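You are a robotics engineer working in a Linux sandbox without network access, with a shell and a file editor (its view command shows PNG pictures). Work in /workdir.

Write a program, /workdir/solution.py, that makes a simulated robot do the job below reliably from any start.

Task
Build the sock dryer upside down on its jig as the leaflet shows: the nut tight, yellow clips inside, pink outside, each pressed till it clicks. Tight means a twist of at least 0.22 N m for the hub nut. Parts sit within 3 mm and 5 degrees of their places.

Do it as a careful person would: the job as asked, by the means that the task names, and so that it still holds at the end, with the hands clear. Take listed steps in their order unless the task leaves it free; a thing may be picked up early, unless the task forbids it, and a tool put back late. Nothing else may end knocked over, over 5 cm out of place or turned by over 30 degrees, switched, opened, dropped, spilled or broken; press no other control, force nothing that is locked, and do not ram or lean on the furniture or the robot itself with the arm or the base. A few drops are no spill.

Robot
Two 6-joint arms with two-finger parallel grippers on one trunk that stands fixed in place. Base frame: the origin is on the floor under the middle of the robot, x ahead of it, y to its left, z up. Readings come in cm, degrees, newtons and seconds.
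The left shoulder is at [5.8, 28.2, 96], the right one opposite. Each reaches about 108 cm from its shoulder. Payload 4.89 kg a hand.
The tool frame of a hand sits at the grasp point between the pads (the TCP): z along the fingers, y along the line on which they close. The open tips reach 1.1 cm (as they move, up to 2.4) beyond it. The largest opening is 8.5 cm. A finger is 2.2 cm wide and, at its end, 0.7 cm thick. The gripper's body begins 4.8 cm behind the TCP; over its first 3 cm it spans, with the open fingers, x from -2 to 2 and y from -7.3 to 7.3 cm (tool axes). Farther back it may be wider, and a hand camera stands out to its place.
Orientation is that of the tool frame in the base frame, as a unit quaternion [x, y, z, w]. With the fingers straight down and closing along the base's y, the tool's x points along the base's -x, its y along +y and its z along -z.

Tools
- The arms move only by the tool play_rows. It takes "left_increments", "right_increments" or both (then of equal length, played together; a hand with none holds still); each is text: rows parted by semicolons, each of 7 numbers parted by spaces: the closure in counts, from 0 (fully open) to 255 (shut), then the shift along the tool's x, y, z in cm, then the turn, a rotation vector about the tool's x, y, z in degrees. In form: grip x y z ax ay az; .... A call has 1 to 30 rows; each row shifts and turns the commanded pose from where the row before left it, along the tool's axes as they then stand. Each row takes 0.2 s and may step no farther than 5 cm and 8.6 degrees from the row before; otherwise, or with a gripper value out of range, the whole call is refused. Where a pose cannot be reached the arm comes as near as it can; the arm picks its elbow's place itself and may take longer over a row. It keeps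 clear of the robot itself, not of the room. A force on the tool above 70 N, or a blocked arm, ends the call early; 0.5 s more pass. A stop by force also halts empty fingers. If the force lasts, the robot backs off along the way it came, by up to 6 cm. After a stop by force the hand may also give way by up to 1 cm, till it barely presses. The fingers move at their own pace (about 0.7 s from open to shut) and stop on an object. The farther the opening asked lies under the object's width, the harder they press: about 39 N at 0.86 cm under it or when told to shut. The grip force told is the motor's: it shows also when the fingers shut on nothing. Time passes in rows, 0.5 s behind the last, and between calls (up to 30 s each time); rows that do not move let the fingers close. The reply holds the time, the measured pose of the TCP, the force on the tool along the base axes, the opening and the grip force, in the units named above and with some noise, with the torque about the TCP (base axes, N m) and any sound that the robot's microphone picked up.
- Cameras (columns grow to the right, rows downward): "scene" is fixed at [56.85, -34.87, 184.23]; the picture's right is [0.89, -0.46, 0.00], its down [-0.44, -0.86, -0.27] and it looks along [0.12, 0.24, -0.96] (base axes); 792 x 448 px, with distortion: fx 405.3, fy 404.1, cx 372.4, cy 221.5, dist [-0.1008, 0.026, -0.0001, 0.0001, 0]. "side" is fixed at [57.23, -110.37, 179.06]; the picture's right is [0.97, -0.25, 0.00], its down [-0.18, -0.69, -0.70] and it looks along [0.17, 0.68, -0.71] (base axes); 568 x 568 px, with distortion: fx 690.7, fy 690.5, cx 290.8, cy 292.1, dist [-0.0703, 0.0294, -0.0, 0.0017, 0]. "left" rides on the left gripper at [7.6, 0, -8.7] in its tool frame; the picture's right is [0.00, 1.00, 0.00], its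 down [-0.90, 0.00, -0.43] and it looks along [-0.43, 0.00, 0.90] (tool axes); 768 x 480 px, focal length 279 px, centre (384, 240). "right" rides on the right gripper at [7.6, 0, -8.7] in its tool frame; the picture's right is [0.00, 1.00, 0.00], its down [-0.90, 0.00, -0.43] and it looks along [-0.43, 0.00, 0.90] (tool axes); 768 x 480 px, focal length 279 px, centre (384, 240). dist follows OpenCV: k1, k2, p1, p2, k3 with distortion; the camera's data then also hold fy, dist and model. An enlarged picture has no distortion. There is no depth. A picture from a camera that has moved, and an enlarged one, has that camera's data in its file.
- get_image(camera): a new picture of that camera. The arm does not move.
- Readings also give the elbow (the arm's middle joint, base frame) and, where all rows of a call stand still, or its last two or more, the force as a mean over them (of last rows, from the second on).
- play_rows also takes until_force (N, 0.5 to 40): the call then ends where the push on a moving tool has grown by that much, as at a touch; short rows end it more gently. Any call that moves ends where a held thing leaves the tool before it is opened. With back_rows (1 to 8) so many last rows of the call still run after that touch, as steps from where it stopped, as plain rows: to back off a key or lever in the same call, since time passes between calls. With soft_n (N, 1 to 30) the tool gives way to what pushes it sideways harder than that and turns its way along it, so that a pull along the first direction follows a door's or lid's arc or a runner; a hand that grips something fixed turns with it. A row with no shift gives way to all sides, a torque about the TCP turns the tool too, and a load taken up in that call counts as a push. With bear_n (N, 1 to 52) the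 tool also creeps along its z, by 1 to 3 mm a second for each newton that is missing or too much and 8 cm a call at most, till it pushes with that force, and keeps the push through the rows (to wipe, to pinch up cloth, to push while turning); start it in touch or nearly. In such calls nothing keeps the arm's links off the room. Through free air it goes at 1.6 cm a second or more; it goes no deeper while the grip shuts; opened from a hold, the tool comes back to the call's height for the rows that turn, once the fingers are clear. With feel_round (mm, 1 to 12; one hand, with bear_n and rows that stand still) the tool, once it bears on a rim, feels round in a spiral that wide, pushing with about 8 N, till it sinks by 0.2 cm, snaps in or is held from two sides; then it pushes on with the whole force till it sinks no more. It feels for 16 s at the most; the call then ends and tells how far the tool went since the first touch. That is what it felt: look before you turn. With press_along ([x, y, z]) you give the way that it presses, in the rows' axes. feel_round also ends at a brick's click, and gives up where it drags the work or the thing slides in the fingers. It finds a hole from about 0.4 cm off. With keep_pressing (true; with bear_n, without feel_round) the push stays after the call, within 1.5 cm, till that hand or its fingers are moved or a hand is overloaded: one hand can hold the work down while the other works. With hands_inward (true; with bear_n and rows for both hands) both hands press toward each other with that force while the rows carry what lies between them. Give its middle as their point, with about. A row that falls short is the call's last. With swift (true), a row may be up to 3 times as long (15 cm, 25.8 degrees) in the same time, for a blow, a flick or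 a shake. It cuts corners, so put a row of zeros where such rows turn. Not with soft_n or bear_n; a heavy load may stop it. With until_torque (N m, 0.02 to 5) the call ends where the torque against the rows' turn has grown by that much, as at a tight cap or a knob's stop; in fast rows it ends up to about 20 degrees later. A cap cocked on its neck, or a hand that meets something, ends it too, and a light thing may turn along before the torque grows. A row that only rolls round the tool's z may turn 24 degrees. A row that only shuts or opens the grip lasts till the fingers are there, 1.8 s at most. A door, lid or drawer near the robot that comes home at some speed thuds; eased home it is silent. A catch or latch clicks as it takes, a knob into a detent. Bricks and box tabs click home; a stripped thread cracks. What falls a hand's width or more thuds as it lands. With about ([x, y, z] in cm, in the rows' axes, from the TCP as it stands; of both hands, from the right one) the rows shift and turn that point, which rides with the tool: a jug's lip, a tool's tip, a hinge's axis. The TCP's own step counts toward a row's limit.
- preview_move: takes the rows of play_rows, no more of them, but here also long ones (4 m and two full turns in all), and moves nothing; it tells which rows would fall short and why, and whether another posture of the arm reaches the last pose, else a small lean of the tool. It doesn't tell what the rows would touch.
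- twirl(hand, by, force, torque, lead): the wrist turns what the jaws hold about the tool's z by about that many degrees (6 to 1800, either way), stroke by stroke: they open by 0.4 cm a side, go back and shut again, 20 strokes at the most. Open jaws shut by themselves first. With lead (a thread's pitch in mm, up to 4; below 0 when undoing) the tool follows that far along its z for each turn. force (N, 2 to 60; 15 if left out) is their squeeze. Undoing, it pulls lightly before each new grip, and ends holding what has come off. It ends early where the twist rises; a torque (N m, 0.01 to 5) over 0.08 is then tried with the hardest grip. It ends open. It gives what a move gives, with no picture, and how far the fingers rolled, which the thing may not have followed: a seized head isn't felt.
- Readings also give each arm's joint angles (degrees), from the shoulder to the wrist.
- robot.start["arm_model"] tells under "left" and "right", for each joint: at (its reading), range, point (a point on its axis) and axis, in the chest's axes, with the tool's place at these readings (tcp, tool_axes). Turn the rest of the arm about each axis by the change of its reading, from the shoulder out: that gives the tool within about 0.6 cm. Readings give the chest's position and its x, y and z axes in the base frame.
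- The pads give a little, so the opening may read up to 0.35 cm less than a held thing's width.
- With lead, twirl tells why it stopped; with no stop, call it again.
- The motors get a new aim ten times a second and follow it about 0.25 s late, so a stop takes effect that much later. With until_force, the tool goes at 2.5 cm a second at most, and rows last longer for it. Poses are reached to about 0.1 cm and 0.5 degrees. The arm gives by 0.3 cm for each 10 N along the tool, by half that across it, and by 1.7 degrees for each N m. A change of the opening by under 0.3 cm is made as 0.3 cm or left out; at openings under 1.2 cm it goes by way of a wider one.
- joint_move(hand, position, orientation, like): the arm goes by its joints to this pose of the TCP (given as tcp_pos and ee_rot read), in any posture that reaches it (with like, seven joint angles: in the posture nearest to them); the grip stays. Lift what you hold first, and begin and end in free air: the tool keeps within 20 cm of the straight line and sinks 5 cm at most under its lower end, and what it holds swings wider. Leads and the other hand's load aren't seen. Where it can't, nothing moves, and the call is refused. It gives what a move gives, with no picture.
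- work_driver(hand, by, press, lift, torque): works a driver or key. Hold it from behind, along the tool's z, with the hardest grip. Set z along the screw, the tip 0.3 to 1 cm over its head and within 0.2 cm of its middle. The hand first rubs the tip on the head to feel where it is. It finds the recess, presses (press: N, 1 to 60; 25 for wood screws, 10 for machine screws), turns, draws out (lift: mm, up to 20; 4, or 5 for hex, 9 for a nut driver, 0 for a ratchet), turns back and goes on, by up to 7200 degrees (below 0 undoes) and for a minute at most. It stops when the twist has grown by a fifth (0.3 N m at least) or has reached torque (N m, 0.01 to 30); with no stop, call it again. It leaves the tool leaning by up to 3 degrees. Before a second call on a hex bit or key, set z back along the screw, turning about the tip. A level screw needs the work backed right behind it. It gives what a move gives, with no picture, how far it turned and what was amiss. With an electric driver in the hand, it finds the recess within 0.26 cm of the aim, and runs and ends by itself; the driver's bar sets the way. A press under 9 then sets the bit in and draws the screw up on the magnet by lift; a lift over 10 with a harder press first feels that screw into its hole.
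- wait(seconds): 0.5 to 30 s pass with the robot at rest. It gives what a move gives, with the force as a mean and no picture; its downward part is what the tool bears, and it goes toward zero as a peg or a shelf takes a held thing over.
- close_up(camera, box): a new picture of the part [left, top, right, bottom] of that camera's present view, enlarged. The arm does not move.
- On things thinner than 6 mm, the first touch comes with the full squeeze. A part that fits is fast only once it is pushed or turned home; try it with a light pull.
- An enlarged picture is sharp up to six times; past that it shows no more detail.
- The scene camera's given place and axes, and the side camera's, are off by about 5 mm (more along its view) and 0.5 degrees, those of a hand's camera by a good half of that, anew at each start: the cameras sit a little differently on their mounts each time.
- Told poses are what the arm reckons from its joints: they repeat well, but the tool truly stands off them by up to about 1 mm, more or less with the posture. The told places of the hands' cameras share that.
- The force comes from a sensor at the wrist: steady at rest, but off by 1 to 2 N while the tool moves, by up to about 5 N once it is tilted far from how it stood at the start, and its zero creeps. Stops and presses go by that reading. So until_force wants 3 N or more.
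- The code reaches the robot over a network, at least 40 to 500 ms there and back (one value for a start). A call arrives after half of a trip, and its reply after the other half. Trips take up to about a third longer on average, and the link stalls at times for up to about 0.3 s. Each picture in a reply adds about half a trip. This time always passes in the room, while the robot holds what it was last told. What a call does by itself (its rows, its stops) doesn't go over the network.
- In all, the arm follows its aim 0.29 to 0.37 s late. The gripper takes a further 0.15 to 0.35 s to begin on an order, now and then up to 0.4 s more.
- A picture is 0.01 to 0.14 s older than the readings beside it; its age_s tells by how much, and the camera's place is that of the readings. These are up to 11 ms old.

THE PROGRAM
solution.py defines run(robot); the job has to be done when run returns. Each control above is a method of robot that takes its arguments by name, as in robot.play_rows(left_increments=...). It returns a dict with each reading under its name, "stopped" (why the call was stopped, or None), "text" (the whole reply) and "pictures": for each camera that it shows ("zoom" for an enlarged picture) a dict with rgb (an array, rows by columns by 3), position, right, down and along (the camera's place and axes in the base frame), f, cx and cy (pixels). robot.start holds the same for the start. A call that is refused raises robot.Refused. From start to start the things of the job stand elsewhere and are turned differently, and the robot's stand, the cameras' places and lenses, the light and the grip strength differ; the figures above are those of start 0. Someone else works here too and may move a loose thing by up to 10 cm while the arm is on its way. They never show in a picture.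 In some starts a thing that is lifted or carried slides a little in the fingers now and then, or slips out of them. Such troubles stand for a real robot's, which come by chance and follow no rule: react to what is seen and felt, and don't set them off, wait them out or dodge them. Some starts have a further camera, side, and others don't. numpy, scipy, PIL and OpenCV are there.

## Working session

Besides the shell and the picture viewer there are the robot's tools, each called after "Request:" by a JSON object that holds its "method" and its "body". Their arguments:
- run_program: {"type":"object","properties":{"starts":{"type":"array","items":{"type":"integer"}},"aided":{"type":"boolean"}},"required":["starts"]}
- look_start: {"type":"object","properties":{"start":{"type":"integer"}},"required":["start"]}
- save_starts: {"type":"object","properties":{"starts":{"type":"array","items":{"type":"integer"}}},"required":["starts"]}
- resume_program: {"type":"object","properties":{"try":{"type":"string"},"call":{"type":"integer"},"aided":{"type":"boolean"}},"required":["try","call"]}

Start 0 reads:
t: 0.0
left_tcp_pos: [57.75, 27.88, 105.96]
left_ee_rot: [0.0, 1.0, 0.0, -0.001]
left_wrist_force: [0.0, 0.0, 0.0]
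left_ft_torque: [0.0, 0.0, 0.0]
left_gripper_width: 8.51
left_grasp_force: 0.1
left_joint angles: [0.8, 4.9, 0.0, 97.2, 102.0, 90.0, 0.8]
left_elbow: [9.61, 41.19, 138.3]
right_tcp_pos: [54.4, -13.32, 107.86]
right_ee_rot: [0.0, 1.0, 0.0, 0.0]
right_wrist_force: [0.0, 0.0, 0.0]
right_ft_torque: [0.0, 0.0, 0.0]
right_gripper_width: 8.51
right_grasp_force: 0.1
right_joint angles: [16.9, 8.0, 0.0, 90.8, 98.8, 90.0, 16.8]
right_elbow: [11.48, -39.59, 138.1]
chest position: [-0.01, -0.01, 95.99]
chest axes: [[1.0, 0.0, 0.0], [0.0, 1.0, 0.0], [0.0, 0.0, 1.0]]
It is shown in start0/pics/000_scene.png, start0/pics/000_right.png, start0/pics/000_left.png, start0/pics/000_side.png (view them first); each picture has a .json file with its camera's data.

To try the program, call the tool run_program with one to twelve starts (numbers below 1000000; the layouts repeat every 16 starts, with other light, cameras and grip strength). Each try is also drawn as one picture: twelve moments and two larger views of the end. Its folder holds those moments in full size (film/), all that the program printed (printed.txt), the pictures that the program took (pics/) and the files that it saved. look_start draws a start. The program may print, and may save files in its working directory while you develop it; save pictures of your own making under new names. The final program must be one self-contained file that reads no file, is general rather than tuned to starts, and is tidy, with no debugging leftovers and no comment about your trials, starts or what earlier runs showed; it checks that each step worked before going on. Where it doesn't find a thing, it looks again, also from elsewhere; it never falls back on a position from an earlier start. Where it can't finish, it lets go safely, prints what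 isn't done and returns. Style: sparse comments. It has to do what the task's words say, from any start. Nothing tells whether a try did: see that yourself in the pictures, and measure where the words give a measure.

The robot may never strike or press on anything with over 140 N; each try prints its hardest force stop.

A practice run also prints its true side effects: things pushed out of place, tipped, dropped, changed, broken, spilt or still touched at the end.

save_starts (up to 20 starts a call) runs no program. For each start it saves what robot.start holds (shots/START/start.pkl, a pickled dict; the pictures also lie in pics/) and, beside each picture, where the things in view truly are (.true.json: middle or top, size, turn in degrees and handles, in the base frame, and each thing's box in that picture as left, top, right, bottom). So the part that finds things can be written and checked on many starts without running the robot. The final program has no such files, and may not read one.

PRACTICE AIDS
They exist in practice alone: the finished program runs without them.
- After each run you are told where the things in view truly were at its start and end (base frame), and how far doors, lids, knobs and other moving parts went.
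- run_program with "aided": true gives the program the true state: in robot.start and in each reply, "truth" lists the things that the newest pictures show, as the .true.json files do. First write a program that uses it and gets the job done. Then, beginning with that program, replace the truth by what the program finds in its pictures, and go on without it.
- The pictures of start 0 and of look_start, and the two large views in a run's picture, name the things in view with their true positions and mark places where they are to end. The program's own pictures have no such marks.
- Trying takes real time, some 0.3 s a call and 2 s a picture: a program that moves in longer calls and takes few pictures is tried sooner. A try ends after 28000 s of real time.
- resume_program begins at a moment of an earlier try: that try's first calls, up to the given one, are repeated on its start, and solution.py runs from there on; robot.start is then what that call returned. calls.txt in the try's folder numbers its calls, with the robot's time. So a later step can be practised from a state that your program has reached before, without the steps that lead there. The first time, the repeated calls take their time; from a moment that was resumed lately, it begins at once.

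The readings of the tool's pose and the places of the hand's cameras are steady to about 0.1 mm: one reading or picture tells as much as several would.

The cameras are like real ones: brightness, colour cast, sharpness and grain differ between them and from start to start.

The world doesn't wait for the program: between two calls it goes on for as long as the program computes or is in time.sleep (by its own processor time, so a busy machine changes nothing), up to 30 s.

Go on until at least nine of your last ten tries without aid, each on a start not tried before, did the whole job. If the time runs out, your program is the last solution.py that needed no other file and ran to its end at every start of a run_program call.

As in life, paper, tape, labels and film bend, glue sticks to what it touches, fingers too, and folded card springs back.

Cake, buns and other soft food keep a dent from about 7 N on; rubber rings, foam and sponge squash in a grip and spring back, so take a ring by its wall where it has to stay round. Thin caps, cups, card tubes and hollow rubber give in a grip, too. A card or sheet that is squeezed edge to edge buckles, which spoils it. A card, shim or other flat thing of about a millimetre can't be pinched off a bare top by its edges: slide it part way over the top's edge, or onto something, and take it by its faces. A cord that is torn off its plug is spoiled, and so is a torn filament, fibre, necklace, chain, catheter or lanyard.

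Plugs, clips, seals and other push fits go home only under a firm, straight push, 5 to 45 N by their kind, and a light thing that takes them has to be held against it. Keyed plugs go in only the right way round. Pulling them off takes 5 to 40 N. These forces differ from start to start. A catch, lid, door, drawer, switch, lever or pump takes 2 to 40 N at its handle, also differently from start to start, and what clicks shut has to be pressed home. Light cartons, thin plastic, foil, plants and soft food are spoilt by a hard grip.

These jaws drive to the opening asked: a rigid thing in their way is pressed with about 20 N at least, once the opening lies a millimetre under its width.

```bash
cd /workdir; ls -laR . | head -50; cat start0/pics/*.json; nproc; free -g; python3 -V
```

```text
.:
total 16
drwxr-xr-x  4 agent agent 4096 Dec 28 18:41 .
drwxr-xr-x 22 root  root  4096 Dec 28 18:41 ..
drwxr-xr-x  2 agent agent 4096 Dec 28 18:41 pics
drwxr-xr-x  3 agent agent 4096 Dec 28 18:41 start0

./pics:
total 8
drwxr-xr-x 2 agent agent 4096 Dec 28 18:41 .
drwxr-xr-x 4 agent agent 4096 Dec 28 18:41 ..

./start0:
total 12
drwxr-xr-x 3 agent agent 4096 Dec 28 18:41 .
drwxr-xr-x 4 agent agent 4096 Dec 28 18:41 ..
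drwxr-xr-x 2 agent agent 4096 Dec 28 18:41 pics

./start0/pics:
total 1992
drwxr-xr-x 2 agent agent   4096 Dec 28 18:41 .
drwxr-xr-x 3 agent agent   4096 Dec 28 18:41 ..
-rw-r--r-- 1 agent agent    194 Jan  1  1970 000_left.json
-rw-r--r-- 1 agent agent 530338 Jan  1  1970 000_left.png
-rw-r--r-- 1 agent agent    192 Jan  1  1970 000_right.json
-rw-r--r-- 1 agent agent 500061 Jan  1  1970 000_right.png
-rw-r--r-- 1 agent agent    274 Jan  1  1970 000_scene.json
-rw-r--r-- 1 agent agent 494843 Jan  1  1970 000_scene.png
-rw-r--r-- 1 agent agent    272 Jan  1  1970 000_side.json
-rw-r--r-- 1 agent agent 480287 Jan  1  1970 000_side.png
{"position": [50.04, 27.84, 114.7], "right": [-0.0016, 1.0, -0.0012], "down": [0.9037, 0.0019, 0.4281], "along": [0.4281, -0.0005, -0.9037], "f": 279.3, "cx": 384.0, "cy": 240.0, "age_s": 0.119}{"position": [46.9, -13.3, 116.42], "right": [-0.0022, 1.0, -0.0001], "down": [0.9034, 0.002, 0.4287], "along": [0.4287, 0.0009, -0.9034], "f": 279.3, "cx": 384.0, "cy": 240.0, "age_s": 0.118}{"position": [56.85, -34.87, 184.23], "right": [0.8882, -0.4595, 0.0], "down": [-0.4428, -0.8559, -0.2671], "along": [0.1228, 0.2373, -0.9637], "f": 405.3, "cx": 372.4, "cy": 221.5, "fy": 404.1, "dist": [-0.1008, 0.026, -0.0001, 0.0001, 0], "model": "radial", "age_s": 0.13}{"position": [57.23, -110.37, 179.06], "right": [0.969, -0.2471, 0.0], "down": [-0.1755, -0.6882, -0.704], "along": [0.1739, 0.6822, -0.7102], "f": 690.7, "cx": 290.8, "cy": 292.1, "fy": 690.5, "dist": [-0.0703, 0.0294, -0.0, 0.0017, 0], "model": "radial", "age_s": 0.116}2
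               total        used        free      shared  buff/cache   available
Mem:               3           0           3           0           0           3
Swap:              0           0           0
Python 3.13.15
```

View /workdir/start0/pics/000_scene.png

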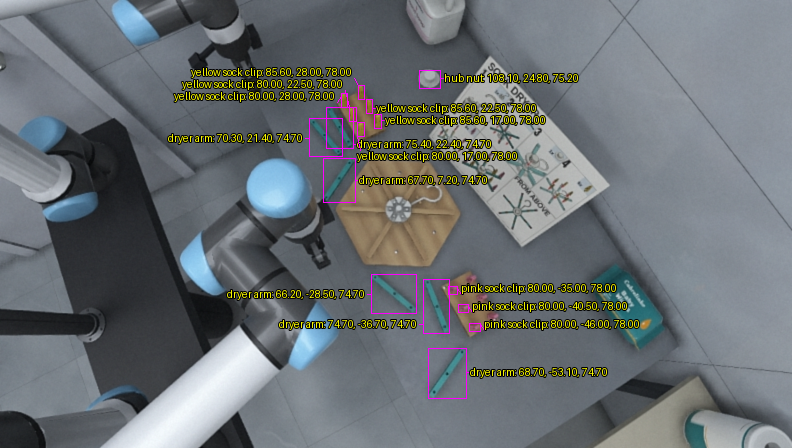

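View /workdir/start0/pics/000_right.png

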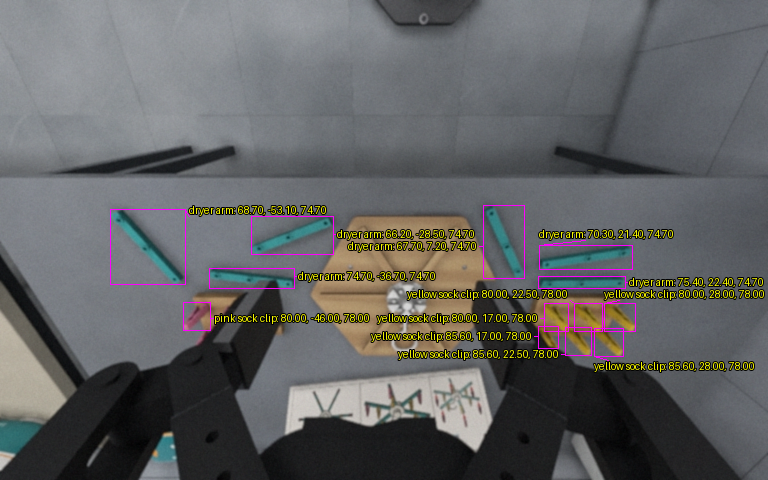

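View /workdir/start0/pics/000_left.png

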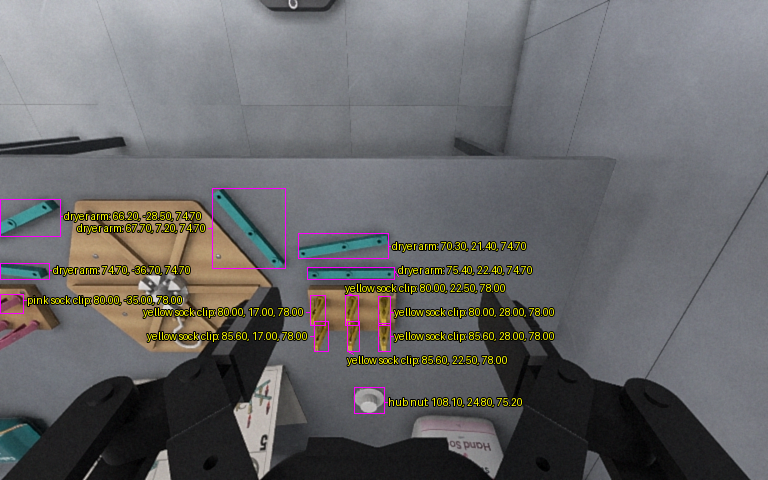

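View /workdir/start0/pics/000_side.png

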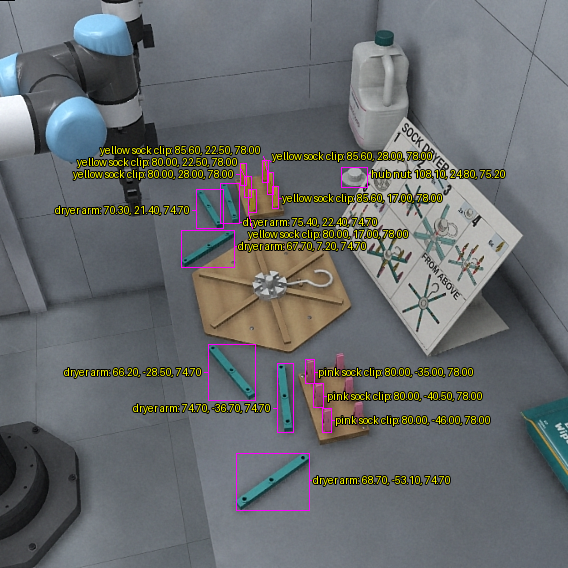

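Request:
{"method": "save_starts", "body": {"starts": [0,1,2,3,4,5,6,7,8,9,10,11,12,13,14,15]}}

```text
shots/0: start.pkl, pics/000_scene.true.json, pics/000_right.true.json, pics/000_left.true.json, pics/000_side.true.json
shots/1: start.pkl, pics/000_scene.true.json, pics/000_right.true.json, pics/000_left.true.json, pics/000_side.true.json
shots/2: start.pkl, pics/000_scene.true.json, pics/000_right.true.json, pics/000_left.true.json, pics/000_side.true.json
shots/3: start.pkl, pics/000_scene.true.json, pics/000_right.true.json, pics/000_left.true.json, pics/000_side.true.json
shots/4: start.pkl, pics/000_scene.true.json, pics/000_right.true.json, pics/000_left.true.json, pics/000_side.true.json
shots/5: start.pkl, pics/000_scene.true.json, pics/000_right.true.json, pics/000_left.true.json, pics/000_side.true.json
shots/6: start.pkl, pics/000_scene.true.json, pics/000_right.true.json, pics/000_left.true.json, pics/000_side.true.json
shots/7: start.pkl, pics/000_scene.true.json, pics/000_right.true.json, pics/000_left.true.json, pics/000_side.true.json
shots/8: start.pkl, pics/000_scene.true.json, pics/000_right.true.json, pics/000_left.true.json, pics/000_side.true.json
shots/9: start.pkl, pics/000_scene.true.json, pics/000_right.true.json, pics/000_left.true.json, pics/000_side.true.json
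shots/10: start.pkl, pics/000_scene.true.json, pics/000_right.true.json, pics/000_left.true.json, pics/000_side.true.json
shots/11: start.pkl, pics/000_scene.true.json, pics/000_right.true.json, pics/000_left.true.json, pics/000_side.true.json
shots/12: start.pkl, pics/000_scene.true.json, pics/000_right.true.json, pics/000_left.true.json, pics/000_side.true.json
shots/13: start.pkl, pics/000_scene.true.json, pics/000_right.true.json, pics/000_left.true.json, pics/000_side.true.json
shots/14: start.pkl, pics/000_scene.true.json, pics/000_right.true.json, pics/000_left.true.json, pics/000_side.true.json
shots/15: start.pkl, pics/000_scene.true.json, pics/000_right.true.json, pics/000_left.true.json, pics/000_side.true.json
```

```bash
cd /workdir; cat > solution.py <<'E'
def run(robot):
    print({k:(v if k not in('pictures',) else None) for k,v in robot.start.items()})
    r=robot.close_up(camera='scene',box=[420,50,620,250]); print(r['text'])
    r=robot.close_up(camera='side',box=[340,110,540,360]); print(r['text'])
    r=robot.close_up(camera='side',box=[220,240,340,330])
    r=robot.close_up(camera='scene',box=[330,140,470,280])
    r=robot.close_up(camera='left',box=[290,220,420,420])
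    r=robot.close_up(camera='left',box=[100,230,230,360])
    r=robot.close_up(camera='side',box=[270,340,390,460])
E
```

```text
(no output)
```

Request:
{"method": "run_program", "body": {"starts": [0], "aided": true}}

```text
start 0: the program ran to its end; ended at 2 s after 7 calls; force stops 0; side effects: none; picture: runs/002_start0/film.png
truly, at the start (base frame, cm): dryer arm middle [75.4, 22.4, 74.7], turned -89.0 degrees; dryer arm middle [66.2, -28.5, 74.7], turned -68.0 degrees; dryer arm middle [67.7, 7.2, 74.7], turned 31.0 degrees; dryer arm middle [68.7, -53.1, 74.7], turned -155.0 degrees; dryer arm middle [70.3, 21.4, 74.7], turned 101.0 degrees; dryer arm middle [74.7, -36.7, 74.7], turned -98.0 degrees; hub nut middle [108.1, 24.8, 75.2], turned 168.0 degrees; yellow sock clip middle [80.0, 28.0, 78.0], turned -90.0 degrees; yellow sock clip middle [80.0, 22.5, 78.0], turned -90.0 degrees; yellow sock clip middle [80.0, 17.0, 78.0], turned -90.0 degrees; yellow sock clip middle [85.6, 28.0, 78.0], turned -90.0 degrees; yellow sock clip middle [85.6, 22.5, 78.0], turned -90.0 degrees; yellow sock clip middle [85.6, 17.0, 78.0], turned -90.0 degrees; pink sock clip middle [80.0, -35.0, 78.0], turned -90.0 degrees; pink sock clip middle [80.0, -40.5, 78.0], turned -90.0 degrees; pink sock clip middle [80.0, -46.0, 78.0], turned -90.0 degrees
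truly, at the end (base frame, cm): dryer arm middle [75.4, 22.4, 74.7], turned -89.0 degrees; dryer arm middle [66.2, -28.5, 74.7], turned -68.0 degrees; dryer arm middle [67.7, 7.2, 74.7], turned 31.0 degrees; dryer arm middle [68.7, -53.1, 74.7], turned -155.0 degrees; dryer arm middle [70.3, 21.4, 74.7], turned 101.0 degrees; dryer arm middle [74.7, -36.7, 74.7], turned -98.0 degrees; hub nut middle [108.1, 24.8, 75.2], turned 168.0 degrees; yellow sock clip middle [80.0, 28.0, 78.0], turned -90.0 degrees; yellow sock clip middle [80.0, 22.5, 78.0], turned -90.0 degrees; yellow sock clip middle [80.0, 17.0, 78.0], turned -90.0 degrees; yellow sock clip middle [85.6, 28.0, 78.0], turned -90.0 degrees; yellow sock clip middle [85.6, 22.5, 78.0], turned -90.0 degrees; yellow sock clip middle [85.6, 17.0, 78.0], turned -90.0 degrees; pink sock clip middle [80.0, -35.0, 78.0], turned -90.0 degrees; pink sock clip middle [80.0, -40.5, 78.0], turned -90.0 degrees; pink sock clip middle [80.0, -46.0, 78.0], turned -90.0 degrees
 'foot_top_z': [74.6, 81.4]}, {'name': 'yellow sock clip', 'centre': [80.0, 17.0, 78.0], 'size': [2.0, 1.3, 6.8], 'yaw': -90.0, 'tilt': 0, 'foot_top_z': [74.6, 81.4]}, {'name': 'yellow sock clip', 'centre': [85.6, 28.0, 78.0], 'size': [2.0, 1.3, 6.8], 'yaw': -90.0, 'tilt': 0, 'foot_top_z': [74.6, 81.4]}, {'name': 'yellow sock clip', 'centre': [85.6, 22.5, 78.0], 'size': [2.0, 1.3, 6.8], 'yaw': -90.0, 'tilt': 0, 'foot_top_z': [74.6, 81.4]}, {'name': 'yellow sock clip', 'centre': [85.6, 17.0, 78.0], 'size': [2.0, 1.3, 6.8], 'yaw': -90.0, 'tilt': 0, 'foot_top_z': [74.6, 81.4]}, {'name': 'pink sock clip', 'centre': [80.0, -35.0, 78.0], 'size': [2.0, 1.3, 6.8], 'yaw': -90.0, 'tilt': 0, 'foot_top_z': [74.6, 81.4]}, {'name': 'pink sock clip', 'centre': [80.0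, -40.5, 78.0], 'size': [2.0, 1.3, 6.8], 'yaw': -90.0, 'tilt': 0, 'foot_top_z': [74.6, 81.4]}, {'name': 'pink sock clip', 'centre': [80.0, -46.0, 78.0], 'size': [2.0, 1.3, 6.8], 'yaw': -90.0, 'tilt': 0, 'foot_top_z': [74.6, 81.4]}], 'pictures': None, 'arm_model': {'left': {'at': [0.8, 4.86, 0.0, 97.16, 101.96, 89.98, 0.81], 'range': [[-170.0, 170.0], [-95.0, 112.0], [0.0, 0.0], [2.0, 164.0], [-66.0, 273.0], [-170.0, 170.0], [-175.0, 175.0]], 'point': [[6.0, 42.0, 0.0], [5.81, 28.2, 0.0], [5.81, 28.2, 0.0], [9.59, 41.25, 42.35], [47.93, 40.72, 34.19], [47.75, 28.02, 34.19], [57.74, 27.87, 24.17]], 'axis': [[0.0, 0.0, -1.0], [0.0139, 0.9999, 0.0], [0.0, 0.0, 0.0], [0.0139, 0.9999, 0.0], [-0.0139, -0.9999, 0.0], [0.9999, -0.0139, -0.001], [0.001, 0.0004, 1.0]], 'slides': [False, False, False, False, False, False, False], 'tcp': [57.72, 27.87, 9.97], 'tool_axes': [[-1.0, -0.0003, 0.001], [-0.0003, 1.0, -0.0004], [-0.001, -0.0004, -1.0]]}, 'right': {'at': [16.86, 8.02, 0.0, 90.82, 98.83, 89.97, 16.82], 'range': [[-170.0, 170.0], [-95.0, 112.0], [0.0, 0.0], [2.0, 164.0], [-66.0, 273.0], [-170.0, 170.0], [-175.0, 175.0]], 'point': [[6.0, -42.0, 0.0], [2.0, -28.79, 0.0], [2.0, -28.79, 0.0], [11.47, -39.61, 42.08], [48.54, -28.37, 36.06], [44.86, -16.22, 36.06], [54.43, -13.31, 26.06]], 'axis': [[0.0, 0.0, 1.0], [-0.2901, 0.957, 0.0], [0.0, 0.0, 0.0], [-0.2901, 0.957, 0.0], [0.2901, -0.957, 0.0], [-0.957, -0.2901, 0.0001], [-0.0003, 0.0005, -1.0]], 'slides': [False, False, False, False, False, False, False], 'tcp': [54.42, -13.31, 11.85], 'tool_axes': [[-1.0, -0.0007, 0.0003], [-0.0007, 1.0, 0.0005], [-0.0003, 0.0005, -1.0]]}}}
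2.12 times; it has an f, cx and cy of its own
2.25 times; it has an f, cx and cy of its own
```

```bash
cd /workdir; ls -R runs/002_start0; cat runs/002_start0/calls.txt; head -c 3000 runs/002_start0/printed.txt; echo; cat shots/0/pics/000_scene.true.json | head -c 1500; ls shots/*/pics | head -40
```

```text
runs/002_start0:
calls.txt
film
film.png
pics
printed.txt
solution.py

runs/002_start0/film:
00_0s.png
01_0s.png
02_0s.png
03_0s.png
04_0s.png
05_0s.png
06_2s.png
07_2s.png
08_2s.png
09_2s.png
10_2s.png
11_2s.png

runs/002_start0/pics:
000_left.json
000_left.png
000_right.json
000_right.png
000_scene.json
000_scene.png
000_side.json
000_side.png
001_zoom.json
001_zoom.png
002_zoom.json
002_zoom.png
003_zoom.json
003_zoom.png
004_zoom.json
004_zoom.png
005_zoom.json
005_zoom.png
006_zoom.json
006_zoom.png
007_zoom.json
007_zoom.png
1 0.1 s close_up
2 0.4 s close_up
3 0.7 s close_up
4 1.0 s close_up
5 1.3 s close_up
6 1.6 s close_up
7 1.8 s close_up
{'stopped': None, 'text': 't: 0.0\nleft_tcp_pos: [57.75, 27.88, 105.96]\nleft_ee_rot: [0.0, 1.0, 0.0, -0.001]\nleft_wrist_force: [0.0, 0.0, 0.0]\nleft_ft_torque: [0.0, 0.0, 0.0]\nleft_gripper_width: 8.51\nleft_grasp_force: 0.1\nleft_joint angles: [0.8, 4.9, 0.0, 97.2, 102.0, 90.0, 0.8]\nleft_elbow: [9.61, 41.19, 138.3]\nright_tcp_pos: [54.4, -13.32, 107.86]\nright_ee_rot: [0.0, 1.0, 0.0, 0.0]\nright_wrist_force: [0.0, 0.0, 0.0]\nright_ft_torque: [0.0, 0.0, 0.0]\nright_gripper_width: 8.51\nright_grasp_force: 0.1\nright_joint angles: [16.9, 8.0, 0.0, 90.8, 98.8, 90.0, 16.8]\nright_elbow: [11.48, -39.59, 138.1]\nchest position: [-0.01, -0.01, 95.99]\nchest axes: [[1.0, 0.0, 0.0], [0.0, 1.0, 0.0], [0.0, 0.0, 1.0]]', 't': 0.0, 'left_tcp_pos': [57.75, 27.88, 105.96], 'left_ee_rot': [0.0, 1.0, 0.0, -0.001], 'left_wrist_force':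 [0.0, 0.0, 0.0], 'left_ft_torque': [0.0, 0.0, 0.0], 'left_gripper_width': 8.51, 'left_grasp_force': 0.1, 'left_joint angles': [0.8, 4.9, 0.0, 97.2, 102.0, 90.0, 0.8], 'left_elbow': [9.61, 41.19, 138.3], 'right_tcp_pos': [54.4, -13.32, 107.86], 'right_ee_rot': [0.0, 1.0, 0.0, 0.0], 'right_wrist_force': [0.0, 0.0, 0.0], 'right_ft_torque': [0.0, 0.0, 0.0], 'right_gripper_width': 8.51, 'right_grasp_force': 0.1, 'right_joint angles': [16.9, 8.0, 0.0, 90.8, 98.8, 90.0, 16.8], 'right_elbow': [11.48, -39.59, 138.1], 'chest position': [-0.01, -0.01, 95.99], 'chest axes': [[1.0, 0.0, 0.0], [0.0, 1.0, 0.0], [0.0, 0.0, 1.0]], 'truth': [{'name': 'dryer arm', 'centre': [75.4, 22.4, 74.7], 'size': [14.5, 1.4, 1.4], 'yaw': -89.0, 'tilt': 0, 'foot_top_z': [74.0, 75.4]}, {'name': 'dryer arm', 'centre': [66.2, -28.5, 74.7], 'size': [14.5, 1.4, 1.4], 'yaw': -68.0, 'tilt': 0, 'foot_top_z': [74.0, 75.4]}, {'name': 'dryer arm', 'centre': [67.7, 7.2, 74.7], 'size': [14.5, 1.4, 1.4], 'yaw': 31.0, 'tilt': 0, 'foot_top_z': [74.0, 75.4]}, {'name': 'dryer arm', 'centre': [68.7, -53.1, 74.7], 'size': [14.5, 1.4, 1.4], 'yaw': -155.0, 'tilt': 0, 'foot_top_z': [74.0, 75.4]}, {'name': 'dryer arm', 'centre': [70.3, 21.4, 74.7], 'size': [14.5, 1.4, 1.4], 'yaw': 101.0, 'tilt': 0, 'foot_top_z': [74.0, 75.4]}, {'name': 'dryer arm', 'centre': [74.7, -36.7, 74.7], 'size': [14.5, 1.4, 1.4], 'yaw': -98.0, 'tilt': 0, 'foot_top_z': [74.0, 75.4]}, {'name': 'hub nut', 'centre': [108.1, 24.8, 75.2], 'size': [6.6, 6.6, 2.4], 'yaw': 168.0, 'tilt': 0, 'foot_top_z': [74.0, 76.4]}, {'name': 'yellow sock clip', 'centre': [80.0, 28.0, 78.0], 'size': [2.0, 1.3, 6.8], 'yaw': -90.0, 'tilt': 0, 'foot_top_z': [74.6, 81.4]}, {'name': 'yellow sock clip', 'centre': [80.0, 22.5, 78.0], 'size': [2.0, 1.3, 6.8], 'yaw': -90.0, 'tilt':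 0, 'foot_top_z': [74.6, 81.4]}, {'name': 'yellow sock clip', 'centre': [80.0, 17.0, 78.0], 'size': [2.0, 1.3, 6.8], 'yaw': -90.0, 'tilt': 0, 'foot_top_z': [74.6, 81.4]}, {'name': 'yellow sock clip', 'centre': [85.6, 28.0, 78.0], 'size': [2.0, 1.3, 6.8], 'yaw': -90.0, 'tilt': 0, 'foot_top_z': [74.6, 81.4]}, {'name': 'yellow sock clip', 'centre': [85.6, 22.5, 78.0], '
{"time_s": 0.0, "things": [{"name": "dryer arm", "centre": [75.4, 22.4, 74.7], "size": [14.5, 1.4, 1.4], "yaw": -89.0, "tilt": 0, "foot_top_z": [74.0, 75.4], "box": [326, 107, 353, 148]}, {"name": "dryer arm", "centre": [66.2, -28.5, 74.7], "size": [14.5, 1.4, 1.4], "yaw": -68.0, "tilt": 0, "foot_top_z": [74.0, 75.4], "box": [371, 274, 416, 313]}, {"name": "dryer arm", "centre": [67.7, 7.2, 74.7], "size": [14.5, 1.4, 1.4], "yaw": 31.0, "tilt": 0, "foot_top_z": [74.0, 75.4], "box": [323, 158, 355, 202]}, {"name": "dryer arm", "centre": [68.7, -53.1, 74.7], "size": [14.5, 1.4, 1.4], "yaw": -155.0, "tilt": 0, "foot_top_z": [74.0, 75.4], "box": [428, 348, 466, 398]}, {"name": "dryer arm", "centre": [70.3, 21.4, 74.7], "size": [14.5, 1.4, 1.4], "yaw": 101.0, "tilt": 0, "foot_top_z": [74.0, 75.4], "box": [309, 118, 342, 156]}, {"name": "dryer arm", "centre": [74.7, -36.7, 74.7], "size": [14.5, 1.4, 1.4], "yaw": -98.0, "tilt": 0, "foot_top_z": [74.0, 75.4], "box": [423, 279, 449, 333]}, {"name": "hub nut", "centre": [108.1, 24.8, 75.2], "size": [6.6, 6.6, 2.4], "yaw": 168.0, "tilt": 0, "foot_top_z": [74.0, 76.4], "box": [419, 70, 440, 88]}, {"name": "yellow sock clip", "centre": [80.0, 28.0, 78.0], "size": [2.0, 1.3, 6.8], "yaw": -90.0, "tilt": 0, "foot_top_z": [74.6, 81.4], "box": [341, 93, 347, 107]}, {"name": "yellow sock clip", "centre": [80.0, 22.5, 78.0], "size": [2.0, 1.3, 6.8], "yaw": -90.0, "tilt": 0, "foot_top_z":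 [74.6, 81.4], "box": [349, 107, 356, 121]}, {"name": "yelloshots/0/pics:
000_left.json
000_left.png
000_left.true.json
000_right.json
000_right.png
000_right.true.json
000_scene.json
000_scene.png
000_scene.true.json
000_side.json
000_side.png
000_side.true.json

shots/1/pics:
000_left.json
000_left.png
000_left.true.json
000_right.json
000_right.png
000_right.true.json
000_scene.json
000_scene.png
000_scene.true.json
000_side.json
000_side.png
000_side.true.json

shots/10/pics:
000_left.json
000_left.png
000_left.true.json
000_right.json
000_right.png
000_right.true.json
000_scene.json
000_scene.png
000_scene.true.json
000_side.json
000_side.png
```

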